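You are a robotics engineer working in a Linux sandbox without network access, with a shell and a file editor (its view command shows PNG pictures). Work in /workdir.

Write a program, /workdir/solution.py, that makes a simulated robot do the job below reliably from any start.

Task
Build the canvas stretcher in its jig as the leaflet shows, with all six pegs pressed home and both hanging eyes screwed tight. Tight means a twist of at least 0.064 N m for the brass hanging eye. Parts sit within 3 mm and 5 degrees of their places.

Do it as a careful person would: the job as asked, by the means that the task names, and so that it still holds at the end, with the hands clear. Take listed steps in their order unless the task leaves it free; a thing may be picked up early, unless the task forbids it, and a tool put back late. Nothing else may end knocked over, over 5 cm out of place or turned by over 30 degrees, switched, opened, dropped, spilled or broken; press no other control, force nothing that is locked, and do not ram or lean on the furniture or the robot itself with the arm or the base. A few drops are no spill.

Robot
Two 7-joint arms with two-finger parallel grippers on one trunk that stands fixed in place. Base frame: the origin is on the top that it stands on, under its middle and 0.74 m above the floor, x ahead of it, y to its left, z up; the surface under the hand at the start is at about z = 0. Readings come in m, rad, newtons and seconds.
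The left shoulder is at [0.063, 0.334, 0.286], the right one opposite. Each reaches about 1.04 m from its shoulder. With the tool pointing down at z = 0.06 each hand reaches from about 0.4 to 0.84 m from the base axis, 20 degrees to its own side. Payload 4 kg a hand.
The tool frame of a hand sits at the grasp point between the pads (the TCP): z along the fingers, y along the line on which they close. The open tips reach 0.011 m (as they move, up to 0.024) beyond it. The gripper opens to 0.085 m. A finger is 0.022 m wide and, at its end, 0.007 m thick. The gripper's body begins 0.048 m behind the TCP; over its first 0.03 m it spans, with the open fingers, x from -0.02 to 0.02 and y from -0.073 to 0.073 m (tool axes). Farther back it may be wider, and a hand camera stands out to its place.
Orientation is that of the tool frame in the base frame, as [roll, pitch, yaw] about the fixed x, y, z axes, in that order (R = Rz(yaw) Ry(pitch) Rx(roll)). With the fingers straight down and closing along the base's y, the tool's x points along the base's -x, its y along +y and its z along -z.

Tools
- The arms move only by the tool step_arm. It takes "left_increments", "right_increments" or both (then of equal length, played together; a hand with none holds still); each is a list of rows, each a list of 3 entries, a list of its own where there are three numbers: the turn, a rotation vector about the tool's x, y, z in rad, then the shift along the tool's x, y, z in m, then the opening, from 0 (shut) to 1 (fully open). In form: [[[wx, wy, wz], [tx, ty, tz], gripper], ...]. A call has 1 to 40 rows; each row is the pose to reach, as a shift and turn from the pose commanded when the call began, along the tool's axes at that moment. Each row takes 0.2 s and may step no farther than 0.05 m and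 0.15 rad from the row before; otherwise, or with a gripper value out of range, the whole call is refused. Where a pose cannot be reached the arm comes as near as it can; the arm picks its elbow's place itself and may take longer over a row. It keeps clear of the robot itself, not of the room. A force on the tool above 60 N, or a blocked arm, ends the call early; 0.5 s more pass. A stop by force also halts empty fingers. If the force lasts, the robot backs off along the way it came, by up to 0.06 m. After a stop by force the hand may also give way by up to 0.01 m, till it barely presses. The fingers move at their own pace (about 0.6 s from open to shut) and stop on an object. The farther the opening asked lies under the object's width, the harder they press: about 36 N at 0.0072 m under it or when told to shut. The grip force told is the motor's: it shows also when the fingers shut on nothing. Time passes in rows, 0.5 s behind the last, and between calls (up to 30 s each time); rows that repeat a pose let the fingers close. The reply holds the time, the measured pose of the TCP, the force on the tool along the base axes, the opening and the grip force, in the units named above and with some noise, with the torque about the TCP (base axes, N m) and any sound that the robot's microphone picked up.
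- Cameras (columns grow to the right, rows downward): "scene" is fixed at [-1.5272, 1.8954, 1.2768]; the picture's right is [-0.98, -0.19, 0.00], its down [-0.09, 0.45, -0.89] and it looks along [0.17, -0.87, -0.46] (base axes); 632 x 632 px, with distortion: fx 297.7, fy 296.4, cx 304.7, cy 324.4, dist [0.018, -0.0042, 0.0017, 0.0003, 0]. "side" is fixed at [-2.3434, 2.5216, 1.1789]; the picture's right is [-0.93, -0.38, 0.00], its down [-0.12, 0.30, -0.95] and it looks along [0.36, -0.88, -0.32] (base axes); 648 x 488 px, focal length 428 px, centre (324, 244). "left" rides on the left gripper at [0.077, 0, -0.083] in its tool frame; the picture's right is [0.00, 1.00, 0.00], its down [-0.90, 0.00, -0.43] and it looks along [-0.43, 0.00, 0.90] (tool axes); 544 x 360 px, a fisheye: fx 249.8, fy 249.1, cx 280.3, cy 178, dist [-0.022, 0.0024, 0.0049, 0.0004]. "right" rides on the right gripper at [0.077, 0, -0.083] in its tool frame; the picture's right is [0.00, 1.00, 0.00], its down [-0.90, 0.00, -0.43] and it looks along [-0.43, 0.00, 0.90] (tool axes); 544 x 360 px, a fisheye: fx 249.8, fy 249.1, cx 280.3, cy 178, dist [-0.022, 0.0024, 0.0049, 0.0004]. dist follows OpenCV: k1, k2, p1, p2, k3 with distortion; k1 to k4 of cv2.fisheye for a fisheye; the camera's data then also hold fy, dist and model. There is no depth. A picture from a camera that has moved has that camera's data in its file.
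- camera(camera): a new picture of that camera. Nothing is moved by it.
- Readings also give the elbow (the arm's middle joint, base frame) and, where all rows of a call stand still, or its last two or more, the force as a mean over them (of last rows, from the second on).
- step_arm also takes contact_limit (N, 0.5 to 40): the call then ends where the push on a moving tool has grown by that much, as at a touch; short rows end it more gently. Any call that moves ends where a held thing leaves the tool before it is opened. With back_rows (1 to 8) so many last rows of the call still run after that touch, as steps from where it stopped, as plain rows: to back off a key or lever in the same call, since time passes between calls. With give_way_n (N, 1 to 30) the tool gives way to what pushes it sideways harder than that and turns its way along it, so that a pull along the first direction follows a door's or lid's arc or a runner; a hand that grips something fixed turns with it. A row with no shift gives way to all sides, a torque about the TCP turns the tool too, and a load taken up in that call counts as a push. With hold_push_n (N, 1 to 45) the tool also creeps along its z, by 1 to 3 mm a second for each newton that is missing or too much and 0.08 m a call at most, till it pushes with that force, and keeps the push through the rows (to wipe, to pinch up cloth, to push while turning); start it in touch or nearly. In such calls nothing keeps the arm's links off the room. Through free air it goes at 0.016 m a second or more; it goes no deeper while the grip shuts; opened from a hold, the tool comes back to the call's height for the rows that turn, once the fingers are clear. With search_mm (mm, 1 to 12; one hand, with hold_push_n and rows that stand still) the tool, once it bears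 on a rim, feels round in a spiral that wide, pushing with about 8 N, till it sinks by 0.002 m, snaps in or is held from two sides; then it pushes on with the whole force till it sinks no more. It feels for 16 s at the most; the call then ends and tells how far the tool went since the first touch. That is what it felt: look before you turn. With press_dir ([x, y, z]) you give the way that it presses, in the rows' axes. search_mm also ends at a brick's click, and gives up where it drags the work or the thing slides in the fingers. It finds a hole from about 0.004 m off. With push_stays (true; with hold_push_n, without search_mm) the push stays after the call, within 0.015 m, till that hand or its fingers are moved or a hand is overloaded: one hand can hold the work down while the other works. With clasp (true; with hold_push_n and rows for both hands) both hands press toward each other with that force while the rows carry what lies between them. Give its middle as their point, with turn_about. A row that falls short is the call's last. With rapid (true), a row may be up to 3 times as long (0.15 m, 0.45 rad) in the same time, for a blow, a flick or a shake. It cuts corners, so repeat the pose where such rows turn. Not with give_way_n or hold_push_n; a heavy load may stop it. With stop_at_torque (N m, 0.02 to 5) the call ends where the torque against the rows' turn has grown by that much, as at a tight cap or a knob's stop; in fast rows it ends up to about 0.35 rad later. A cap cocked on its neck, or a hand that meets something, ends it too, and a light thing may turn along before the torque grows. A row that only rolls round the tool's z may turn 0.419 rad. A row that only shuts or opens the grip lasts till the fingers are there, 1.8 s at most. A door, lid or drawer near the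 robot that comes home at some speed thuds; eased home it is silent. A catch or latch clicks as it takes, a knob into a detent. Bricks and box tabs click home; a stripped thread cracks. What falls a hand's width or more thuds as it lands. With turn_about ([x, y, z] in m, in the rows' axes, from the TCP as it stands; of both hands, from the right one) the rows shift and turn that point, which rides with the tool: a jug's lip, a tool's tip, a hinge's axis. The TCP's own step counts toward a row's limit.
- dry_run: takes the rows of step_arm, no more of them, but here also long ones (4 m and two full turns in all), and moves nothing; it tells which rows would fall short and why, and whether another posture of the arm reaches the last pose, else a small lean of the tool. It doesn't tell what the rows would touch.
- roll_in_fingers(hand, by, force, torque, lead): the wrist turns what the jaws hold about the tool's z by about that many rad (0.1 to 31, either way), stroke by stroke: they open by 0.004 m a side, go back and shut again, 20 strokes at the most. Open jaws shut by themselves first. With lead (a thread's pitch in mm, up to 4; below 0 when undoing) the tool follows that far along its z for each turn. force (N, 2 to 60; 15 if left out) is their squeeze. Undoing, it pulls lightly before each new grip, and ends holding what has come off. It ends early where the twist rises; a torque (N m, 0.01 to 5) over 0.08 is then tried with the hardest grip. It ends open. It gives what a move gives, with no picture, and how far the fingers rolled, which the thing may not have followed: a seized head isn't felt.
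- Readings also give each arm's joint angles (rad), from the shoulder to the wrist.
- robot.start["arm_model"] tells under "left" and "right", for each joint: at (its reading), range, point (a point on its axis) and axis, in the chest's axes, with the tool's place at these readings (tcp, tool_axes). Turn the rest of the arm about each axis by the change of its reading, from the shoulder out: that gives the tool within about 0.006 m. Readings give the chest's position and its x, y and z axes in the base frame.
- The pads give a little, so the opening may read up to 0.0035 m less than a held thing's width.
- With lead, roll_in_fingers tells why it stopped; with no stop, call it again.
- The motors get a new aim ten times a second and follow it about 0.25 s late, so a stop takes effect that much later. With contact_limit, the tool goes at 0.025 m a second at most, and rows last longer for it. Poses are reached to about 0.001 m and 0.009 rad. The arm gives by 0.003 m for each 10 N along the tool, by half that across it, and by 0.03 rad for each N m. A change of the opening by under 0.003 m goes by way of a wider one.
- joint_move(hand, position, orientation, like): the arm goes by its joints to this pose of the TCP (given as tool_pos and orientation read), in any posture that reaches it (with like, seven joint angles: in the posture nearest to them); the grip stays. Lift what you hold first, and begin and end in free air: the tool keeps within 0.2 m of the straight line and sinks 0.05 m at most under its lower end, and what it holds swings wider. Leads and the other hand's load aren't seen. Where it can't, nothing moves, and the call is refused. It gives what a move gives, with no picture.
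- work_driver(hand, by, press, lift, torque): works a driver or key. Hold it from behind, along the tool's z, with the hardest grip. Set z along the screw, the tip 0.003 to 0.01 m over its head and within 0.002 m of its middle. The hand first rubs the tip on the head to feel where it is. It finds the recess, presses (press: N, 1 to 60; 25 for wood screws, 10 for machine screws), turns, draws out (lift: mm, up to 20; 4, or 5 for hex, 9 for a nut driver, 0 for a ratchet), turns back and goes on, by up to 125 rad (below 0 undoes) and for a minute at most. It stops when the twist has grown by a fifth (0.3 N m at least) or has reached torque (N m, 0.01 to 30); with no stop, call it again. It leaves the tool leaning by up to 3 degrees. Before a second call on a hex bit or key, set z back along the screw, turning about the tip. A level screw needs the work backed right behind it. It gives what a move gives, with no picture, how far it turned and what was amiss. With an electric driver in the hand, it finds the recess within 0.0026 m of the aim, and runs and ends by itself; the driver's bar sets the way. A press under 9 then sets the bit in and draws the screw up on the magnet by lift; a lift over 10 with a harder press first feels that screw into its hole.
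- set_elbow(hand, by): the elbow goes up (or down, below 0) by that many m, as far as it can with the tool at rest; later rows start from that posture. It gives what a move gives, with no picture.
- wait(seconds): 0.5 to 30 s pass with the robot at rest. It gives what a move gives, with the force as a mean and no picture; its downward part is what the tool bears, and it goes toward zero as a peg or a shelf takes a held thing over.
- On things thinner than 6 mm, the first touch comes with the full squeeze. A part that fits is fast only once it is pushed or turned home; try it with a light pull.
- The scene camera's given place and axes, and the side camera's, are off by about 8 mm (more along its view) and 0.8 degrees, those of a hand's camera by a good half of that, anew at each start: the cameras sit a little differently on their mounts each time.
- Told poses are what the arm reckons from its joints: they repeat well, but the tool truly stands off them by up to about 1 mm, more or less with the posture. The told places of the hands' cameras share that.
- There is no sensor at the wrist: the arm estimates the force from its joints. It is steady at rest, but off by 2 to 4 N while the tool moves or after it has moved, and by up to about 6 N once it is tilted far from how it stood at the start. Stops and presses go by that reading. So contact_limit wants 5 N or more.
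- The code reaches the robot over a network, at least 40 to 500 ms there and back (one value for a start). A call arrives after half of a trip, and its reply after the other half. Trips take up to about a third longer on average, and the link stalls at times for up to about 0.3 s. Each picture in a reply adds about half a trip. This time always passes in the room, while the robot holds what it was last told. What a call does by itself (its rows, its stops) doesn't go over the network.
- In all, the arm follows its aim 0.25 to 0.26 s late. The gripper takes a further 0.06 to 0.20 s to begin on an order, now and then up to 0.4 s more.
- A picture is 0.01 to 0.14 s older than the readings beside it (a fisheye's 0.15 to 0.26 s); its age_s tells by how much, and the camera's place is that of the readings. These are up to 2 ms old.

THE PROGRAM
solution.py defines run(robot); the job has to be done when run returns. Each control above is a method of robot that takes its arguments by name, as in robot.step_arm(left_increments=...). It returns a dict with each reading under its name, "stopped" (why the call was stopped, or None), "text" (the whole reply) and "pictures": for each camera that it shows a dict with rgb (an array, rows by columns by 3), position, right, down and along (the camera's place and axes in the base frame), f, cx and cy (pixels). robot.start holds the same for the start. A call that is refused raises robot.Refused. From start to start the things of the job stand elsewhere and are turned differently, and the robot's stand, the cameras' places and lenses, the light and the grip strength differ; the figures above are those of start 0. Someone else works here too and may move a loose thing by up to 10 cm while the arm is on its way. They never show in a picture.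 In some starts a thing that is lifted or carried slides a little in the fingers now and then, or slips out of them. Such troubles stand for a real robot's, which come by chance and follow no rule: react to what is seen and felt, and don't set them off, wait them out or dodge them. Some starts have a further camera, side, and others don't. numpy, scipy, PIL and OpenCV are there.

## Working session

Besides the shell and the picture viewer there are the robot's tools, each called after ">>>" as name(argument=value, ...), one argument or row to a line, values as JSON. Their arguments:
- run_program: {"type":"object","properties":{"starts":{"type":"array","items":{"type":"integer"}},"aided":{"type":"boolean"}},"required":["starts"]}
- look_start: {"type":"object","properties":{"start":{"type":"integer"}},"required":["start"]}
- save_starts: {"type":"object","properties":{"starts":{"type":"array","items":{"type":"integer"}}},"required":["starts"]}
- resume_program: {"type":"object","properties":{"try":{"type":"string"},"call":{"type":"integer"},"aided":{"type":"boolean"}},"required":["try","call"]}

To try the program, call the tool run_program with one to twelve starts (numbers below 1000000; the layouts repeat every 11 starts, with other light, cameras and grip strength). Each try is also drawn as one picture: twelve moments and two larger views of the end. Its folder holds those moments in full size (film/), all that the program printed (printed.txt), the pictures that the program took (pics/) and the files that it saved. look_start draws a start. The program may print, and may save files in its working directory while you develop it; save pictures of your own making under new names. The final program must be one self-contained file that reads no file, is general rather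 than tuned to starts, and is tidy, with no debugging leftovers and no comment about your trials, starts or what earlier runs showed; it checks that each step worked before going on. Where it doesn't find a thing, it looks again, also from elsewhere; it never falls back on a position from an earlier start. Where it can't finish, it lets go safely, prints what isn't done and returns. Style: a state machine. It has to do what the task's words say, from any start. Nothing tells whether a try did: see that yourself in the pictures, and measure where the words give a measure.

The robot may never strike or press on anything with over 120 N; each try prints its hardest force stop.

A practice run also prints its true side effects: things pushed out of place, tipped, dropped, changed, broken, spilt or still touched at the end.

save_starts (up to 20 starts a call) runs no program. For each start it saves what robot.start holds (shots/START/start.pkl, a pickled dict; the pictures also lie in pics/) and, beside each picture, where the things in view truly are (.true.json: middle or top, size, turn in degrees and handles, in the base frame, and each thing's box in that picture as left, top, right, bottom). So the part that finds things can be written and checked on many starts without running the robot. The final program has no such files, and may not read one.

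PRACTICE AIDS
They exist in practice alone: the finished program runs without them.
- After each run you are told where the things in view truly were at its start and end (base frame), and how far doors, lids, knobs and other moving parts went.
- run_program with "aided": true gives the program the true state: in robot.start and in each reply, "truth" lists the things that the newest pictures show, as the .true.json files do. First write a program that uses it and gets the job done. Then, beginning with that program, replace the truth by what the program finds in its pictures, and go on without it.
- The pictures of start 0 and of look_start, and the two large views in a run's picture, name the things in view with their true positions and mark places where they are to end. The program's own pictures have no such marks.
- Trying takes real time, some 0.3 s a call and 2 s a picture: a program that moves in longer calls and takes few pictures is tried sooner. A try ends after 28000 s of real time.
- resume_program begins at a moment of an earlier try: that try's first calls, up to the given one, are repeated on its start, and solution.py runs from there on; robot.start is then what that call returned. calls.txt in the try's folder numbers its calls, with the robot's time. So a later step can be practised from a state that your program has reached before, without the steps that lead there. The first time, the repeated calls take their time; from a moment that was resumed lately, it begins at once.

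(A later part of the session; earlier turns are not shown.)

```bash
cd /workdir; cat dev/s6_scene.py dev/s8_hands.py
```

```text
# ------------------------------------------------------------------------------------- the scene

LEAFLET_LEAN, LEAFLET_HALF_WIDTH = 30.5 * DEG, 0.22
SHANK = {PEG: 0.016, EYE: 0.013}        # how deep a part's tip is in its hole at the end
SET_IN = {PEG: 0.008, EYE: 0.008}       # how deep it goes in without force

SURE = 0.55                             # the quality from which a fitted small part is believed

# The places of the parts in the jig's axes, in the leaflet's order.
SEATS = ([Thing(LONG_BAR, level(x, 0, PLATE_TOP, np.pi / 2)) for x in (-SPAN_X, SPAN_X)]
         + [Thing(SHORT_BAR, level(0, y, PLATE_TOP)) for y in (SPAN_Y, -SPAN_Y)]
         + [Thing(BRACE, level(0, 0, PLATE_TOP))]
         + [Thing(PEG, level(x, y, FRAME_TOP - SHANK[PEG])) for y in (SPAN_Y, 0, -SPAN_Y) for x in (-SPAN_X, SPAN_X)]
         + [Thing(EYE, level(0, y, FRAME_TOP - SHANK[EYE])) for y in (SPAN_Y, -SPAN_Y)])
BAR_SEATS, HOLES = SEATS[:5], SEATS[5:]


class Scene:
    """What is known of the bench: the room, the jig with what sits in it, and the loose things."""

    def __init__(self):
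        self.leaflet = self.jig = self.board = None
        self.loose = []
        self.hints = []         # what may be a small part, but did not show well
        self.filled = {}        # seat -> the thing in it, in the jig's axes
        self.done = set()       # seats whose bar lies home, whose peg is pressed or whose eye is tight

    def place(self, seat):
        return seat.carried(self.jig.pose)

    def free_seats(self, kind):
        return [seat for seat in SEATS if seat.kind is kind and seat not in self.filled]

    def loose_ones(self, kind):
        return [thing for thing in self.loose if thing.kind in (kind, ON_SIDE.get(kind))]

    def room(self):
        """The leaning leaflet, the shelf above it and the wall behind it."""
        if self.leaflet is None:
            return []
        front = self.leaflet[0, 3]
        return [slab(self.leaflet @ turn(LEAFLET_LEAN * Y), (0, 0.2), (-LEAFLET_HALF_WIDTH, LEAFLET_HALF_WIDTH), (0, 0.31)),
                slab(np.eye(4), (front - 0.015, 1), (-2, 2), (0.62, 0.7)),
                slab(np.eye(4), (front + 0.21, 1), (-2, 2), (0, 1))]

    def leaflet_cover(self):
        """The part of the bench that the leaflet takes up or hides."""
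        return [slab(self.leaflet, (0, 0.3), (-LEAFLET_HALF_WIDTH, LEAFLET_HALF_WIDTH), (0, 0.3))]

    def boxes(self, *without):
        """Everything that is in the way, but for these things or seats."""
        things = [thing for thing in (self.jig, self.board, *self.loose) if thing and thing not in without]
        things += [thing.carried(self.jig.pose) for seat, thing in self.filled.items() if seat not in without]
        return self.room() + [box for thing in things for box in thing.boxes]

    def fill(self, seat, thing):
        self.filled[seat] = thing.carried(inverse(self.jig.pose))

    def empty(self, seat):
        self.filled.pop(seat, None)
        self.done.discard(seat)

    def forget(self, thing):
        self.loose, self.hints = ([other for other in things if other is not thing] for things in (self.loose, self.hints))

    def floor_under(self, points):
        """The height of the bench, the peg board or the jig under each of the points."""
        boxes = [box for thing in (self.jig, self.board) if thing for box in thing.boxes]
        return np.max([(box.distance(points * [1, 1, 0] + 0.003 * Z) < 0) * box.corners()[:, 2].max() for box in boxes], 0)

    def in_board(self, thing):
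        return self.board and thing.kind in SHANK and self.board.boxes[0].distance(thing.pose[:3, 3]) < -0.003

    def settled(self, views, part):
        """The small part fitted again at the height at which it rests on what is under it."""
        balls, upright = part.balls, inverse(part.pose) @ frame(part.centre)
        gap = (balls[:, 2] - balls[:, 3] - self.floor_under(balls[:, :3])).min()
        if not -0.002 < gap < 0.0045:
            return part
        fit = fit_part(views, part.kind, raised(part.pose, -gap), springs((5, 5, 0.05), (0.1, 0.1, 5), upright), self.boxes())
        return Thing(part.kind, fit.pose, part.quality)

    def seen_again(self, view, thing, listed):
        """The loose thing as a view from just above shows it, or as it was known if that view is poor."""
        boxes, upright = self.boxes(listed), inverse(thing.pose) @ frame(thing.centre)
        if thing.kind in SHANK and not view.shows(thing.centre[None], boxes)[0]:
            return thing
        if thing.kind in SHANK:
            seen = fit_part([view], thing.kind, thing.pose, springs((2.5, 2.5, 0.4), (0.1, 0.1, 6), upright), boxes)
        else:
            seen = fit_thing([view], thing.kind, thing.pose, springs((8, 8, 1), (0.3, 0.3, 3), upright), 0.2, boxes=boxes)
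        if np.linalg.norm(seen.centre - thing.centre) > 0.008 or seen.quality < 0.45:
            raise Surprise(f"the {thing.kind.name} is no longer where it was")
        return seen if seen.quality > 0.72 else thing

    def bar_in(self, views, seat):
        """The bar that the views show lying home in the seat, or None."""
        place = self.place(seat)
        above = [box for other in BAR_SEATS if other in self.filled and seat.kind is LONG_BAR and other.kind is not LONG_BAR
                 for box in self.place(other).boxes]
        heads = [box for hole in HOLES if hole in self.filled for box in self.place(hole).boxes]
        bar = fit_thing(views, seat.kind, place.pose, NUDGED if seat in self.done else LYING, 0.25, reach=0.004, boxes=above + heads)
        off = np.abs(bar.boxes[0].corners() - place.boxes[0].corners()).max()
        return bar if bar.quality > 0.55 and off < 0.0045 else None

    def part_in(self, views, hole):
        """The peg or eye that the views show standing in the hole, or None."""
        place, boxes = self.place(hole), self.boxes(hole)
        starts = [place.pose @ level(0, 0, 0.002, yaw) for yaw in ([0] if hole.kind is PEG else np.arange(0, 180, 30) * DEG)]
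        upright = springs((5, 5, 10), (3, 3, 60))
        part = best_of([fit_part(views, hole.kind, start, upright, boxes) for start in starts], 0.5)
        if part is None:
            return None
        *aside, proud = apply(inverse(place.pose), apply(part.pose, SHANK[hole.kind] * Z)) - SHANK[hole.kind] * Z
        return part if np.hypot(*aside) < 0.005 and -0.004 < proud < 0.013 and part.pose[2, 2] > 0.95 else None

    def note_leaflet(self, views):
        leaflet = find_leaflet(views)
        if leaflet is not None:
            self.leaflet = leaflet

    def read(self, views):
        """Finds everything anew in the views of a survey."""
        self.note_leaflet(views)
        if self.leaflet is None:
            raise Surprise("the leaflet is not to be seen")
        jig = find_jig(views, self.jig, [] if self.jig is None else self.boxes(self.jig, *self.loose))
        if jig is None:
            raise Surprise("the jig is not to be seen")
        self.jig, self.loose, self.hints = jig, [], []
        self.board = find_peg_board(views, self.leaflet_cover())
        self.read_seats(views)
        self.read_bars(views)
        for kind in (PEG, EYE):
            needed = len(self.free_seats(kind))
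            for rank, part in enumerate(self.loose_parts(views, kind) if needed else ()):
                (self.loose if part.quality > (SURE if rank < needed else 0.85) else self.hints).append(part)

    def read_seats(self, views):
        for seat in BAR_SEATS[::-1]:
            if self.bar_in(views, seat):
                self.filled[seat] = seat
                self.done.add(seat)
            elif not any(upper in self.done for upper in (SEATS[2:] if seat.kind is LONG_BAR else HOLES)):
                self.empty(seat)
        for hole in HOLES if all(seat in self.filled for seat in BAR_SEATS) else ():
            part = self.part_in(views, hole)
            if part:
                self.fill(hole, part)
            elif hole not in self.done:
                self.empty(hole)

    def read_bars(self, views):
        """Finds the loose bars on the bench. Any that are still missing may have fallen: they may lean
        on an edge, lie across the frame, or lie on their side."""
        seated = [self.place(seat) for seat in BAR_SEATS if seat in self.filled]
        covered = self.leaflet_cover() + [thing.boxes[0] for thing in (self.board, *seated) if thing]
        pitched, wide = np.outer((0, -12, 12), Y), [(LYING, 0.016), (FREE, 0.006)]
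        searches = [(False, 0.013, [0 * Y], [(LYING, 0.006)]), (False, 0.02, [0 * Y], wide)]
        searches += [(False, height, pitched, wide) for height in (0.044, 0.032)]
        searches += [(True, height, [0 * Z, 180 * Z], wide) for height in (0.018, 0.033, 0.046)]
        for on_side, *search in searches:
            missing = [ON_SIDE[kind] if on_side else kind for kind in ON_SIDE
                       if len(self.free_seats(kind)) > sum(bar.quality > 0.85 for bar in self.loose_ones(kind))]
            bars = distinct(seated + self.loose + find_bars(views, covered, missing, *search))
            self.loose = [bar for bar in bars if bar not in seated]

    def loose_parts(self, views, kind):
        """What looks like a part of this kind and sits in no hole, the best fitted first."""
        boxes, parts = self.boxes(*self.loose_ones(kind)), []
        taken = [self.place(seat).centre for seat in self.filled if seat.kind is kind]
        for spot in part_spots(views, kind, self.leaflet_cover(), 12):
            part = find_part(views, kind, spot, boxes)
            if part and part.quality > 0.35 and all(np.linalg.norm(part.centre - other) > 0.014 for other in taken):
                parts.append(part)
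                taken.append(part.centre)
        return sorted(parts, key=lambda part: -part.quality)

    def follow(self, views, covers=()):
        """Takes up small shifts of the jig and the peg board that the views show."""
        for thing in filter(None, (self.jig, self.board)):
            boxes = self.boxes(thing) + list(covers)
            outline = apply(thing.pose, thing.kind.outline[:, :3])
            near = [view.shows(outline, boxes) & (unit(view.eye - outline)[:, 2] > 0.5) for view in views]
            if np.any(near, 0).mean() > 0.2:
                fit = fit_thing(views, thing.kind, thing.pose, NUDGED, 0.1, boxes=boxes)
                if fit.quality < 0.45:
                    raise Surprise(f"the {thing.kind.name} is no longer where it was")
                thing.pose = level(*fit.pose[:2, 3], 0, heading(fit.pose[:3, 0]))

    def hole_in(self, view, hole, covers=()):
        """Where this very view shows the mouth of the hole; if it shows too little of the bar, the jig tells."""
        seat = min(BAR_SEATS[2:], key=lambda seat: distance(seat.pose, hole.pose))
        bar = fit_thing([view], seat.kind, self.place(seat).pose, springs((3, 3, 1), (0.2, 0.2, 1)), 0.12,
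                        reach=0.005, boxes=self.boxes(self.jig, *BAR_SEATS) + list(covers))
        jig_pose = bar.pose @ inverse(seat.pose) if bar.quality > 0.5 else self.jig.pose
        return apply(jig_pose, [*hole.pose[:2, 3], FRAME_TOP])


# ------------------------------------------------------------------------------------- looking and carrying

# Views that cover the bench: x and y of the spot looked at, then yaw and slant in degrees.
SURVEY = {"left": [(0.33, -0.06, 0, 20), (0.45, 0.25, -20, 15), (0.40, 0.36, -80, 25), (0.24, 0.28, -120, 10),
                   (0.24, 0.10, -60, -15), (0.30, 0.22, 30, 0)],
          "right": [(0.45, -0.48, 0, 25), (0.58, -0.45, 0, 10), (0.52, -0.28, 20, 15), (0.33, -0.10, 70, 20),
                    (0.20, -0.30, 120, 15), (0.17, -0.48, 60, -15), (0.32, -0.45, -40, -5)]}
PARKING = {"left": (0.25, 0.55, 0.2), "right": (0.25, -0.62, 0.2)}
CLEAR_HEIGHT = 0.11     # above this, the hand is clear of all that lies on the bench


def views_about(target, reach, yaws, slant):
    """Tool poses that look at the target about these ways, and the cost of straying from them."""
    options = grid(yaws, np.arange(-40, 41, 20) * DEG, np.array([0, -15, 15, -30]) * DEG)
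    poses = np.array([viewpoint(target, reach, yaw + aside, slant + steeper) for yaw, aside, steeper in options])
    return poses, np.abs(options[:, 1:]) @ [1.5, 2]


def close_views(part, boxes, earlier):
    """Tool poses for a close look at the part, and their costs: it must be in plain sight, and seen
    from another side than in the earlier views."""
    poses = np.array([viewpoint(part.centre, 0.19, yaw, slant)
                      for yaw, slant in grid(FULL_TURN, np.array([-25, -10, 10, 25, 35]) * DEG)])
    eyes, tops = (poses @ MOUNT)[:, :3, 3], part.balls[::4, :3] + 0.002 * Z
    costs = np.array([4 * np.any([box.hides(eye, tops) for box in boxes], 0).mean() for eye in eyes])
    for view in earlier:
        costs += [5 * max(0, 50 * DEG - angle(eye - part.centre, view.eye - part.centre)) for eye in eyes]
    return poses, costs


class Hands:
    """Both arms at the bench: one works while the other is parked."""

    def __init__(self, robot, scene):
        readings = dict(robot.start)
        self.scene = scene
        self.arm, self.other = (Arm(robot, name, readings) for name in ("left", "right"))
        self.held = None        # what the working hand holds, in the tool's axes

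    def nearest(self, point):
        return sorted((self.arm, self.other), key=lambda arm: np.linalg.norm(arm.chain.foot - point))

    def use(self, arm):
        if arm is not self.arm:
            self.park()
            self.arm, self.other = self.other, self.arm

    def park(self):
        self.reach(np.array([level(*PARKING[self.arm.name], yaw) @ DOWN for yaw in FULL_TURN]))

    def planner(self):
        return Planner(self.arm, self.other, self.scene.boxes(), self.arm.gap, self.held and load_of(self.held))

    def reach(self, poses, costs=0.0, ends=None):
        """Travels to the cheapest of the tool poses from which the arm can go straight on to its end
        pose. Returns its index."""
        planner = self.planner()
        for _ in range(3):
            postures, efforts = planner.postures(poses, ends, count=6)
            if not np.isfinite(efforts).any():
                break
            best = np.argmin(efforts + costs)
            with contextlib.suppress(NoWay):
                self.arm.travel(planner, postures[best], poses[best])
                return best
        raise NoWay(f"the {self.arm.name} arm cannot get there")

    def hover(self, arms, gap, goals, costs=0.0):
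        """Brings the first of the arms that can, with this opening, above the cheapest of the goals. Returns its index."""
        for arm in arms:
            self.use(arm)
            arm.set_gap(gap)
            with contextlib.suppress(NoWay):
                return self.reach(raised(goals, 0.04), costs, goals)
        raise NoWay("no hand gets there")

    def view_of(self, arm, reply):
        other = self.other if arm is self.arm else self.arm
        return View(reply["pictures"][arm.name], arm, np.r_[arm.chain.column, other.chain.body(other.posture)])

    def snap(self):
        self.arm.call("wait", seconds=0.5)
        return self.view_of(self.arm, self.arm.call("camera", camera=self.arm.name))

    def look(self, poses, costs):
        self.reach(poses, costs)
        return self.snap()

    def survey(self, views, stray):
        """Adds the working hand's views of its side of the bench, each off the usual one by stray()."""
        arm = self.arm
        arm.set_gap(FULL_GAP)
        for spot in SURVEY[arm.name]:
            if views and self.scene.leaflet is None:
                self.scene.note_leaflet(views)
            x, y, yaw, slant = spot + stray()
            with contextlib.suppress(NoWay):
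                views.append(self.look(*views_about(np.array([x, y, 0]), 0.3, [yaw * DEG], slant * DEG)))
        if not arm.camera_fix.any():
            fix = calibrate([view for view in views if view.arm is arm], arm.camera_fix)
            if fix is None:
                raise Surprise(f"the {arm.name} camera shows too little to be calibrated")
            arm.camera_fix = fix

    def carry(self, width, seat):
        """Takes the held thing above its seat, or above a free spot. Returns the tool pose that sets it down."""
        hovers, costs, ends = carry_goals(self.scene, self.planner(), self.held, width, seat, self.arm.pose[:3, 3])
        return ends[self.reach(hovers, costs, ends)]

    def bring(self, width, seat):
        """Carries the held thing above its seat, anew if it has turned in the fingers. Returns the view from there."""
        for _ in range(3):
            axis = self.held.pose[:3, 2]
            self.carry(width, seat)
            view = self.regard()
            if angle(axis, self.held.pose[:3, 2]) < 8 * DEG:
                break
        self.scene.follow([view], self.load.boxes)
        return view

    def grips(self, width):
        return abs(self.arm.gap - width) < 0.004

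    @property
    def load(self):
        return self.held.carried(self.arm.pose)

    def regard(self):
        """A view in which it has been seen how the held thing now sits in the fingers."""
        kind, view = self.held.kind, self.snap()
        if not self.grips(kind.width):
            raise Trouble(f"the {kind.name} has slipped in the fingers")
        if kind in SHANK:
            grip = inverse(self.held.pose) @ frame(apply(self.held.pose, kind.hold * Z))
            skew = 12 if kind is EYE else 1.5
            stiffness = springs((2.5, 2.5, 2.5), (skew, 10, skew), grip)
            fits = [fit_part([view], kind, self.load.pose @ grip @ turn(pivot * DEG * Y) @ inverse(grip), stiffness)
                    for pivot in (0, -20, 20)]
            fits[0].quality += 0.03
            fit = fit_part([view], kind, best_of(fits, -1).pose, stiffness)
        else:
            stiffness, shade = springs((8, 1.5, 1.5), (0.5, 4, 1), inverse(self.held.pose)), "warm" if kind is LONG_BAR else "bright"
            fits = [fit_thing([view], kind, self.load.pose @ frame(slide * X), stiffness, 0.2, shade) for slide in (0, -0.009, 0.009)]
            fits[0].quality += 0.05
            fit = best_of(fits, -1)
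        if fit.quality > 0.45:
            self.held = fit.carried(inverse(self.arm.pose))
        return view

    def let_go(self, gap):
        """Opens the jaws and rises. Returns the thing as it was left."""
        thing, self.held = self.load, None
        self.arm.set_gap(gap)
        if thing.kind in ON_SIDE.values():
            self.arm.go(self.arm.aim @ frame(-0.035 * Z), step=0.005)
        self.arm.rise(HOVER)
        return thing

    def straight_down(self):
        """The tool's pose as it is, but with the finger tips at the bench."""
        return raised(self.arm.aim, tip_reach(0) - self.arm.aim[2, 3])

    def get_clear(self):
        height = self.arm.aim[2, 3]
        if height < 2 * CLEAR_HEIGHT:
            self.arm.rise(max(CLEAR_HEIGHT - height, 0.02))
```

```bash
cd /workdir; cat dev/s7_grasps.py dev/s4_shapes.py
```

```text
# ------------------------------------------------------------------------------------- grasps

HOVER = 0.05            # how far above a grasp the hand looks at it
ABOVE_SEAT = 0.085      # how far above its seat a bar is looked at
ABOVE_HOLE = 0.022      # how far above the frame a small part's tip is looked at
TOUCH = 0.002           # finger tips may come down on what is under them, so they are checked this much higher
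DRAG = 0.04             # how far a thing is dragged that cannot be gripped where it lies
RELEASE = 0.011         # how much wider than a thing the jaws open to let it go
LYING_HEIGHT = {PEG: 0.008, EYE: 0.003}     # of the place where a lying part is gripped
LYING_TILT = 97 * DEG                       # of an eye, which rests on its ring and its collar
EYE_SLANT = 35 * DEG                        # an eye that slants more from the fingers gives way as it goes in
LEANS = np.arange(-60, 61, 10) * DEG        # of the tool, about the line on which its jaws close
TIPPED = 50 * DEG                           # a bar on its side that is tipped so far falls upright
FULL_TURN = np.arange(-180, 180, 30) * DEG
DOWN = turn(np.pi * Y)


@dataclass(eq=False)
class Grasp:
    thing: Thing
    pose: np.ndarray                # of the tool, as the jaws shut
    width: float                    # between the shut jaws
    cost: float
    gap: float = FULL_GAP           # between the jaws on their way down
    arm: Arm = None
    posture: np.ndarray = None      # of the arm, hovering above the thing
    seat: Thing = None              # where the thing goes; None if it has to be laid aside first

    @property
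    def held(self):
        return self.thing.carried(inverse(self.pose))


def tight(clearance, scale=0.0025):
    """The cost of passing so closely."""
    return np.where(clearance > 0.0004, 1.5 * np.exp(-np.maximum(clearance, 0) / scale) + 3 * (clearance < 0.0012), np.inf)


def awkward(spots, arm):
    """How far the spots lie from where this arm or its twin, whichever is nearer, is most nimble."""
    return np.abs(np.linalg.norm(np.abs(spots) - np.abs(arm.chain.foot), axis=1) - 0.47)


def bar_grasps(bar):
    """Tool poses across the bar, beside its middle so that the camera sees that, and their costs."""
    top = bar.kind.size[2]
    heights = top - np.array([min(0.013, bar.centre[2] + top / 2 - 0.0075), 0.008]) + tip_reach(bar.kind.width)
    options = grid((-0.06, -0.045, -0.027, 0, 0.027, 0.045, 0.06), (0, np.pi))
    poses = np.array([[bar.pose @ level(x, 0, height, yaw) @ DOWN for height in heights] for x, yaw in options])
    camera_side = np.sign(options[:, :1] * np.cos(options[:, 1:]))
    return poses, 30 * np.abs(np.abs(options[:, :1]) - 0.027) - 0.1 * camera_side + [0, 2.5]


def pad_grasps(contacts, jaw_axes, width, floor):
    """Tool poses (attitudes by places on the pads) whose pads close on the contacts, with the
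    finger tips no lower than the floor, and their costs."""
    attitudes = np.array([along(contacts.mean(0), jaws[2] * jaws - Z, jaws) @ turn(lean * Y)
                          for jaws in jaw_axes for lean in LEANS]).reshape(-1, 4, 4)
    pads = grid(np.arange(-0.012, 0.0121, 0.0015), (0.007, 0.004, 0.002, 0, -0.002))
    poses = attitudes[:, None] @ np.array([frame((x, 0, bite - tip_reach(width))) for x, bite in pads])
    poses[..., 2, 3] = np.maximum(poses[..., 2, 3], floor - (poses[..., 2, :3] @ finger_points(width).T).min(-1))
    on_pads = (contacts - poses[..., None, :3, 3]) @ poses[..., :3, :3]
    margins = np.minimum(FINGER_HALF_WIDTH - np.abs(on_pads[..., 0]), tip_reach(width) - on_pads[..., 2])
    costs = (4 * np.exp(-np.maximum(margins, 0) / 0.0022).mean(-1) + 0.6 * (1 + poses[..., 2, 2])
             + 1.5 * np.abs(poses[..., 2, 1]))
    return poses, np.where((margins > 0.0015).mean(-1) > 0.6, costs, np.inf)


def lies_flat(part):
    """Whether it is an eye that lies with its ring about level."""
    return part.kind is EYE and abs(part.pose[2, 1]) > np.cos(17 * DEG)


def askew(held):
    """Whether it is an eye that has to be righted in the fingers before it can go in."""
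    return held.kind is EYE and angle(held.pose[:3, 2], -Z) > EYE_SLANT


def cross_grasps(part, direct):
    """Grasps on a peg's head or across an eye's ring; direct ones leave the shank free to go in."""
    kind, axis = part.kind, part.pose[:3, 2]
    if kind is PEG:
        normal, first, spread = axis, unit(np.cross(axis, Z + 1e-6 * X)), (-0.004, 0, 0.004)
    else:
        normal, first, spread = Z if lies_flat(part) else part.pose[:3, 1], part.pose[:3, 0], (0,)
    jaw_axes = [apply(turn(spin * normal), first) for spin in np.arange(0, 360, 15) * DEG]
    poses, costs = pad_grasps(apply(part.pose, np.outer(np.add(kind.hold, spread), Z)),
                              [jaws for jaws in jaw_axes if abs(jaws[2]) < 0.5 and abs(jaws @ axis) < 0.75],
                              kind.width, part.bottom)
    corners = grid((-FINGER_HALF_WIDTH, FINGER_HALF_WIDTH), (-kind.width, kind.width), [tip_reach(kind.width)], [1])
    on_part = inverse(part.pose) @ poses
    corners = on_part[..., :3, :] @ corners.T
    slant = np.arccos(np.clip(-on_part[..., 2, 2], -1, 1))
    shank_free, skew = corners[..., 2, :].min(-1) > SET_IN[kind] + 0.0005, np.abs(on_part[..., 2, 1])
    off_middle = np.abs(((kind.hold * Z - on_part[..., :3, 3]) * on_part[..., :3, 0]).sum(-1))
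    if not direct:
        overhang = (unit(on_part[..., None, :2, 2]) @ corners[..., :2, :]).max((-2, -1)) - LYING_HEIGHT[kind]
        costs += np.where(np.abs(slant - np.pi / 2) < 65 * DEG, (slant - np.pi / 2) ** 2 + 200 * np.maximum(overhang, 0), np.inf)
    elif kind is PEG:
        camera_low = np.maximum(-on_part[..., 2, 0] - 0.35, 0)
        costs += np.where(shank_free & (slant < 80 * DEG), slant ** 2 + 4 * camera_low, np.inf)
    else:
        can_be_righted = (on_part[..., 2, 0] > 0) & (skew < 0.2) & (slant < 110 * DEG)
        costs += np.where((off_middle < 0.007) & np.where(slant > EYE_SLANT, can_be_righted, shank_free),
                          2 * np.minimum(slant, EYE_SLANT) ** 2, np.inf)
    return poses, costs + 1.5 * skew + 400 * (kind is EYE) * np.maximum(off_middle - 0.004, 0)


def lengthwise_grasps(part):
    """Grasps on both ends of a lying part."""
    axis, length = part.pose[:3, 2], part.kind.size[2]
    contacts = apply(part.pose, np.outer((0.002, part.kind.hold), Z))
    contacts[:, 2] = part.centre[2] - abs(axis[2]) * length / 2 + 0.001
    jaw_axes = [compass(heading(axis) + yaw * DEG) for yaw in (0, 180, -12, 12, 168, 192) if abs(axis[2]) < 0.3]
    poses, costs = pad_grasps(contacts, jaw_axes, length, part.bottom)
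    off_middle = ((part.centre - poses[..., :3, 3]) * poses[..., :3, 1]).sum(-1)
    poses[..., :3, 3] += off_middle[..., None] * poses[..., :3, 1]
    return poses, costs + 2 * np.abs(poses[..., :3, 0] @ axis)


def resting(part):
    """The part as it has to stand or lie on something flat, and a box for what it rests on."""
    _, normal, axis = part.pose[:3, :3].T
    if abs(axis[2]) > np.cos((22 if part.kind is PEG else 12) * DEG):
        axis = np.sign(axis[2]) * Z
    elif lies_flat(part):
        axis, normal = compass(heading(axis)) + np.cos(LYING_TILT) * Z, Z
    part = Thing(part.kind, along(part.centre, axis, normal) @ frame(-part.kind.size[2] / 2 * Z), part.quality)
    part.pose = raised(part.pose, max(0, -part.bottom))
    return part, slab(frame(part.centre * [1, 1, 0]), (-0.05, 0.05), (-0.05, 0.05), (-0.01, max(0, part.bottom - 0.001)))


def load_of(held):
    """A few balls that stand for the held thing."""
    if held.kind in SHANK:
        return np.c_[apply(held.pose, np.outer((0.005, 0.014, held.kind.hold), Z)), (0.005, 0.006, held.kind.width / 2)]
    return held.balls


def seat_goals(scene, held, seat):
    """Tool poses that put the held thing at its seat (a small part with its tip on the hole), and
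    their costs: the camera should have the frame in view."""
    place = scene.place(seat).pose
    if held.kind not in SHANK:
        return np.array([place @ turn(yaw * Z) @ inverse(held.pose) for yaw in (0, np.pi)]), np.zeros(2)
    goals = np.array([place @ level(0, 0, SHANK[held.kind], yaw) @ inverse(held.pose) for yaw in np.arange(0, 360, 20) * DEG])
    inward = unit((scene.jig.pose - place)[:2, 3])
    return goals, 0.4 * (held.kind is PEG) * (1 - unit(goals[:, :2, 0]) @ inward)


def release_poses(held, width):
    """Tool poses that bring the held thing down on the origin till it or a finger touches, and their
    costs: how far a small part has yet to fall. A bar on its side is tipped so that it falls upright."""
    if held.kind not in SHANK:
        tool = turn(TIPPED * held.carried(DOWN).pose[:3, 0]) @ DOWN
        bar = held.carried(tool)
        lowest = np.r_[bar.boxes[0].corners(), apply(tool, finger_points(width + RELEASE))][:, 2].min()
        return np.array([moved(tool, -np.r_[bar.centre[:2], lowest])]), np.zeros(1)
    tools, falls = [], []
    for lean in LEANS:
        tool = turn(lean * Y) @ DOWN
        part = held.carried(tool)
        lowest = min(part.bottom, apply(tool, finger_points(width))[:, 2].min())
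        stands = held.kind is PEG and part.pose[2, 2] > np.cos(6 * DEG)
        tools.append(moved(tool, -np.r_[part.centre[:2], lowest]))
        falls.append(part.bottom - lowest if stands else part.centre[2] - lowest - LYING_HEIGHT[held.kind])
    return np.array(tools), 300 * np.array(falls) + 0.5 * np.abs(LEANS)


def aside_goals(scene, arm, held, width, start):
    """Tool poses that lay the held thing on a free spot of the bench near the start, and their costs."""
    spots, boxes = floor_points((0.2, -0.6), (0.66, 0.5), 0, 0.03).reshape(-1, 3), scene.boxes() + scene.leaflet_cover()
    cramped = np.maximum(0.08 + held.kind.size.max() / 4 - np.min([box.distance(spots) for box in boxes], 0), 0)
    ways = np.linalg.norm(spots - start, axis=1) + 8 * cramped + 2 * awkward(spots, arm)
    tools, falls = release_poses(held, width)
    leans = {*np.argsort(falls)[:2], len(tools) // 2}
    spot, lean, yaws = np.int32(grid(np.argsort(ways)[:4], leans, range(0, 360, 45))).T
    goals = np.array([level(*at, yaw * DEG) for at, yaw in zip(spots[spot], yaws)]) @ tools[lean]
    head_outward = ((goals @ held.pose)[:, :3, 2] * unit(spots[spot] - arm.chain.foot)).sum(1)
    load = load_of(held)
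    room = box_clearance(place_balls(goals, load), load[:, 3], boxes + POLE)
    return goals, ways[spot] + falls[lean] + tight(room - 0.005, 0.01) + 2 * (held.kind is PEG) * (1 + head_outward)


def carry_goals(scene, planner, held, width, seat, start):
    """Where the tool may take the held thing, at its seat or else at a free spot: the poses above
    it, their costs, and the lowest poses there."""
    if seat:
        goals, costs = seat_goals(scene, held, seat)
        lowest = raised(goals, -SET_IN.get(held.kind, 0))
        # A bar waits beside its seat, where it does not hide the seat's fences.
        hover = ABOVE_HOLE * Z if held.kind in SHANK else ABOVE_SEAT * Z + (scene.jig.centre - scene.place(seat).centre) * [0.7, 0.7, 0]
    else:
        goals, costs = aside_goals(scene, planner.arm, held, width, start)
        hover, lowest = HOVER * Z, goals
    costs = costs + tight(planner.hand_clearance(raised(lowest, TOUCH), (width, width + RELEASE)), 0.004)
    fitting = np.isfinite(costs)
    return moved(goals[fitting], hover), costs[fitting], lowest[fitting]


def in_line(held):
    """The held eye, turned about the line between the pads till it points along the fingers."""
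    return Thing(EYE, along(apply(held.pose, EYE.hold * Z), -Z, X) @ frame(-EYE.hold * Z))


def righting_paths(jig_pose, held):
    """Paths of the tool that turn an eye, gripped lying, in line with the fingers: its tip rests on
    a side of the brace while its ring is brought over the tip, then the hand comes upright."""
    slant, ring = angle(held.pose[:3, 2], -Z), apply(held.pose, EYE.hold * Z)
    tilt, lean = min(slant, 50 * DEG), max(slant - 50 * DEG, 0)
    stages = [(0.005, 0.03, tilt, lean), (0.005, 0, tilt, lean), (0, 0, tilt, lean), (0, 0, tilt * 2 / 3, lean),
              (0, 0, tilt / 3, lean), (0, 0, 0, lean), (0, 0, 0, lean / 2), (0, 0, 0, 0), (0.005, 0, 0, 0), (0.005, 0.03, 0, 0)]
    path = np.array([frame((-back, 0, up)) @ turn(-tilt * Y) @ frame(EYE.hold * Z) @ turn((tilt + lean) * Y) @ DOWN @ frame(-ring)
                     for back, up, tilt, lean in stages])
    return np.array([jig_pose @ level(x, side * (BRACE.width / 2 + 0.0018), FRAME_TOP - 0.008, -side * np.pi / 2) @ path
                     for side in (-1, 1) for x in (0, -0.04, 0.04)])


def righting_way(scene, planner, held):
    """Which of the righting paths is the best, its first pose and the posture there; or None."""
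    paths = righting_paths(scene.jig.pose, held)
    postures, costs = planner.postures(paths[:, 0], paths[:, -2])
    costs += [tight(planner.hand_clearance(path, [EYE.width]).min()) for path in paths]
    best = costs.argmin()
    return (best, paths[best, 0], postures[best]) if np.isfinite(costs[best]) else None


def fitting_grasps(planner, thing, poses, costs, width, spares):
    """For each attitude, the cheapest of its grasps that the hand has room for and the arm can reach."""
    fits, usable = np.full((len(spares), *costs.shape), np.inf), np.isfinite(costs)
    for fit, spare in zip(fits, spares if usable.any() else ()):
        room = planner.hand_clearance(raised(poses[usable], TOUCH), (width, width + spare))
        fit[usable] = costs[usable] + tight(room) + tight(spare / 2)
    grasps = []
    for attitude in np.flatnonzero(np.isfinite(fits).any((0, 2))):
        spare, pad = np.unravel_index(fits[:, attitude].argmin(), fits[:, attitude].shape)
        grasps.append(Grasp(thing, poses[attitude, pad], width, fits[spare, attitude, pad], width + spares[spare], planner.arm))
    if grasps:
        tools = np.array([grasp.pose for grasp in grasps])
        for grasp, posture, cost in zip(grasps, *planner.postures(raised(tools, HOVER), tools, count=6)):
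            grasp.posture, grasp.cost = posture, grasp.cost + cost
    return [grasp for grasp in grasps if np.isfinite(grasp.cost)]


def plan_grasp(scene, arm, other, thing, direct, failed=()):
    """The best grasp with which this arm can bring the thing to a seat (direct) or lay it aside, or
    None. It keeps away from the tool poses of grasps that failed."""
    kind, boxes = thing.kind, scene.boxes(thing)
    if kind in SHANK:
        thing, floor = resting(thing)
        planner = Planner(arm, other, boxes + [floor], kind.width + 0.014)
        grasps = fitting_grasps(planner, thing, *cross_grasps(thing, direct), kind.width, (0.014, 0.008))
        if not direct:
            grasps += fitting_grasps(planner, thing, *lengthwise_grasps(thing), kind.size[2], (0.012, 0.007))
    else:
        planner = Planner(arm, other, boxes, kind.width + 0.02)
        grasps = fitting_grasps(planner, thing, *bar_grasps(thing), kind.width, (0.02, 0.013, 0.009, 0.006))
    for grasp, pose in itertools.product(grasps, failed):
        grasp.cost += 2 * np.exp(-distance(grasp.pose, pose) / 0.03 - swing_between(grasp.pose, pose) / 0.4)
    complete = []
    for grasp in sorted(grasps, key=lambda grasp: grasp.cost)[:12]:
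        carrying = Planner(arm, other, boxes, grasp.width, load_of(grasp.held))
        righted = direct and askew(grasp.held)
        if righted and not righting_way(scene, carrying, grasp.held):
            continue
        held = in_line(grasp.held) if righted else grasp.held
        for seat in scene.free_seats(kind) if direct else [None]:
            hovers, costs, ends = carry_goals(scene, carrying, held, grasp.width, seat, thing.centre)
            cost = np.min(costs + carrying.postures(hovers, ends, grasp.posture, count=6)[1], initial=np.inf)
            if np.isfinite(cost):
                grasp.seat, grasp.cost = seat, grasp.cost + cost
                complete.append(grasp)
                break
        if len(complete) == 4:
            break
    return min(complete, key=lambda grasp: grasp.cost, default=None)


def plan_drag(scene, planner, thing):
    """The level shift that gives the thing most room, the tool poses that set the shut finger tips
    on its top for that, and their costs."""
    balls, ways = thing.balls, DRAG * np.array([compass(yaw) for yaw in FULL_TURN])
    walls = [box for box in planner.boxes + scene.leaflet_cover() + POLE if box.corners()[:, 2].max() > thing.bottom + 0.005]
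    room = sum(np.minimum(box_clearance(balls[:, :3] + share * ways[:, None], balls[:, 3], walls), 0.03) for share in (0.2, 0.6, 1))
    way = ways[np.argmax(room - 0.2 * awkward(thing.centre + ways, planner.arm))]
    tops = balls[:, :3] + balls[:, 3:] * Z
    top = tops[tops[:, 2].argmax()] if thing.kind in SHANK else apply(thing.pose, thing.kind.size[2] * Z)
    options = grid(FULL_TURN, (0, -0.008, 0.008), (0, -0.005, 0.005))
    poses = np.array([level(*top, yaw) @ frame((x, y, tip_reach(0))) @ DOWN for yaw, x, y in options])
    costs = 150 * np.abs(options[:, 1:]).sum(1) + tight(np.minimum(*[planner.hand_clearance(moved(poses, shift), [0]) for shift in (0 * way, way)]))
    return way, poses[np.isfinite(costs)], costs[np.isfinite(costs)]

# ------------------------------------------------------------------------------------- the parts

BAR_HEIGHT, PLATE_TOP, FENCE_TOP = 0.018, 0.017, 0.025
FRAME_TOP = PLATE_TOP + BAR_HEIGHT
SPAN_X, SPAN_Y = 0.0985, 0.1365
HOLE_RADIUS, PILOT_RADIUS = 0.005, 0.002


def edge(start, end, height, drop=0.0):
    """Samples of a level edge whose face lies on its left: rows of point, outward direction, and
    how far the wall below the edge drops if that wall has the face's colour."""
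    start, end = np.array([*start, height]), np.array([*end, height])
    count = int(np.linalg.norm(end - start) / 0.009) + 2
    shares = (np.arange(count) + 1) / (count + 1)
    return np.c_[start + np.outer(shares, end - start), np.tile([*np.cross(unit(end - start), Z), drop], (count, 1))]


def rectangle(xs, ys, height, drop=0.0):
    corners = [(xs[0], ys[0]), (xs[1], ys[0]), (xs[1], ys[1]), (xs[0], ys[1])]
    return np.vstack([edge(corners[i - 1], corners[i], height, drop) for i in range(4)])


def rim(x, y, height, radius):
    ring = np.array([compass(yaw) for yaw in np.arange(0, 360, 22.5) * DEG])
    return np.c_[[x, y, height] + radius * ring, -ring, np.zeros(len(ring))]


def framed(xs, ys, band):
    """A pattern for the coarse search: the material inside the rectangle, none in a band round it."""
    before, after = np.array([-band, -0.003]), np.array([0.003, band])
    return [(*xs, *ys, 1.0), (*(xs[0] + before), *ys, -0.15), (*(xs[1] + after), *ys, -0.15),
            (*xs, *(ys[0] + before), -0.3), (*xs, *(ys[1] + after), -0.3)]


@dataclass(eq=False)
class Kind:
    """The shape of a thing in its own axes."""
    name: str
    material: str
    solids: list = field(default_factory=list)      # x, y and z ranges of the boxes that hold it
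    pattern: list = None                            # x range, y range and weight of patches, from above
    outline: np.ndarray = None                      # samples of its edges
    balls: np.ndarray = None                        # balls that fill it; a small part's tip is its origin
    hold: float = 0.0                               # how far from its tip a small part is gripped
    width: float = 0.0                              # its width between the jaws

    @property
    def size(self):
        return np.ptp(self.solids[0], axis=1)


def bar_kind(name, length, width, holes, notches=()):
    x, y = length / 2, width / 2
    stops = [-x, *notches, x]
    heights = itertools.cycle([BAR_HEIGHT / 2, BAR_HEIGHT] if notches else [BAR_HEIGHT])
    spans = list(zip(stops, stops[1:], heights))
    edges = [edge((a, -y), (b, -y), z) for a, b, z in spans] + [edge((b, y), (a, y), z) for a, b, z in spans]
    edges += [edge((x, -y), (x, y), spans[0][2]), edge((-x, y), (-x, -y), spans[0][2])]
    edges += [rim(at, 0, spans[0][2], radius) for at, radius in holes]
    balls = grid(np.linspace(0.008 - x, x - 0.008, 14), (0.008 - y, y - 0.008), [BAR_HEIGHT / 2], [0.011])
    return Kind(name, "wood", [((-x, x), (-y, y), (0, BAR_HEIGHT))], framed((-x, x), (-y, y), 0.012),
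                np.vstack(edges), balls, width=width)


def side_kind(bar, notches, toward):
    """The bar as it lies on its side, with its top toward +y and its notches toward +y or -y (toward: 1 or -1)."""
    x, y, top = bar.size[0] / 2, BAR_HEIGHT / 2, bar.width
    stops = [x, *notches[::-1], -x]
    corners = [(-x, -y), (x, -y)] + [(at, i % 2 * y) for i, span in enumerate(zip(stops, stops[1:])) for at in span]
    outline = np.vstack([edge(corners[i - 1], corners[i], top) for i in range(len(corners))])
    balls = bar.balls[:, [0, 2, 1, 3]] + [0, -y, top / 2, 0]
    return Kind(bar.name + " on its side", "wood", [((-x, x), (-y, y), (0, top))], framed((-x, x), (-y, y), 0.012),
                outline * [1, toward, 1, 1, toward, 1, 1], balls, width=BAR_HEIGHT)


def jig_kind():
    fences = [((0.1153, 0.1288), (0.104, 0.1669)), ((0.06, 0.1288), (0.1534, 0.1669)), ((0.07, 0.0817), (0.0706, 0.095))]
    drop = FENCE_TOP - PLATE_TOP
    corner = [(0.1288, 0.104), (0.1153, 0.104), (0.1153, 0.1534), (0.06, 0.1534), (0.06, 0.1669)]
    quarter = np.vstack([rectangle(*fences[2], FENCE_TOP, drop)]
                        + [edge(b, a, FENCE_TOP, drop) for a, b in zip(corner, corner[1:])])
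    signs = grid((-1, 1), (-1, 1))
    solids = [((-0.132, 0.132), (-0.17, 0.17), (0, PLATE_TOP))]
    solids += [(sx * np.array(xs), sy * np.array(ys), (0, FENCE_TOP)) for sx, sy in signs for xs, ys in fences]
    pattern = [(*sorted(xs), *sorted(ys), -0.04) for xs, ys, _ in solids[1:]]
    pattern += [(*patch[:4], patch[4] if patch[4] > 0 else patch[4] / 2) for patch in framed(*solids[0][:2], 0.018)]
    return Kind("jig", "plate", solids, pattern, np.vstack([quarter * [sx, sy, 1, sx, sy, 1, 1] for sx, sy in signs]))


def peg_board_kind():
    block, top = ((-0.11, 0.11), (-0.05, 0.05)), 0.026
    holes = [rim(x, y, top, 0.0025 if x > 0.05 else 0.0055) for x in (-0.085, -0.035, 0.015, 0.085) for y in (-0.025, 0.025)]
    return Kind("peg board", "wood", [(*block, (0, top)), ((-0.12, 0.14), (-0.06, 0.19), (0, 0.006))],
                framed(*block, 0.015), np.vstack([rectangle(*block, top), *holes]))


def ring_of_balls(radius, height, ball, count):
    return [(*(radius * compass(yaw))[:2], height, ball) for yaw in np.arange(count) * 2 * np.pi / count]


def peg_kind():
    balls = [(0, 0, z, 0.00475) for z in np.arange(0.006, 0.018, 0.0028)] + ring_of_balls(0.0018, 0.0022, 0.0022, 6)
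    for z, ball in ((0.018, 0.002), (0.0208, 0.003), (0.0237, 0.003), (0.0265, 0.002)):
        balls += ring_of_balls(0.008 - ball, z, ball, 14)
    return Kind("peg", "peg", [((-0.008, 0.008), (-0.008, 0.008), (0, 0.0285))],
                balls=np.array(balls + [(0, 0, 0.0223, 0.0062)]), hold=0.0223, width=0.016)


def eye_kind():
    balls = [(0, 0, z, 0.0018) for z in np.arange(0.0018, 0.017, 0.0018)] + ring_of_balls(0.0035, 0.0145, 0.0015, 10)
    balls += [(x, 0, 0.027 + y, r) for x, y, _, r in ring_of_balls(0.0093, 0, 0.0017, 32)]
    return Kind("eye", "brass", [((-0.011, 0.011), (-0.003, 0.003), (0, 0.038))],
                balls=np.array(balls), hold=0.027, width=0.022)


END_HOLES = [(-SPAN_X, HOLE_RADIUS), (SPAN_X, HOLE_RADIUS)]
LONG_NOTCHES, SHORT_NOTCHES = (-0.1205, -0.012, 0.012, 0.1205), (-0.0825, 0.0825)
LONG_BAR = bar_kind("long bar", 0.305, 0.032, [(x, HOLE_RADIUS) for x in (-SPAN_Y, 0, SPAN_Y)], LONG_NOTCHES)
SHORT_BAR = bar_kind("short bar", 0.229, 0.032, END_HOLES + [(0, PILOT_RADIUS)])
BRACE = bar_kind("brace", 0.229, 0.024, END_HOLES)
ON_SIDE = {LONG_BAR: side_kind(LONG_BAR, LONG_NOTCHES, 1), SHORT_BAR: side_kind(SHORT_BAR, SHORT_NOTCHES, -1),
           BRACE: side_kind(BRACE, SHORT_NOTCHES, -1)}
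JIG, PEG_BOARD, PEG, EYE = jig_kind(), peg_board_kind(), peg_kind(), eye_kind()
LEAFLET = Kind("leaflet", "paper", pattern=[(0, 0.018, -0.21, 0.21, 1), (-0.025, 0, -0.24, 0.24, -1),
                                            (0, 0.009, -0.24, -0.21, -0.1), (0, 0.009, 0.21, 0.24, -0.1)])


@dataclass(eq=False)
class Thing:
    kind: Kind
    pose: np.ndarray
    quality: float = 1.0

    @property
    def boxes(self):
        return [slab(self.pose, *spans) for spans in self.kind.solids]

    @property
    def centre(self):
        return apply(self.pose, np.mean(self.kind.solids[0], 1))

    @property
    def balls(self):
        return np.c_[apply(self.pose, self.kind.balls[:, :3]), self.kind.balls[:, 3]]

    @property
    def bottom(self):
        return (self.balls @ [0, 0, 1, -1]).min()

    def carried(self, pose):
        """The thing in the base frame, if its own pose is given in the axes of this pose."""
        return Thing(self.kind, pose @ self.pose, self.quality)
```

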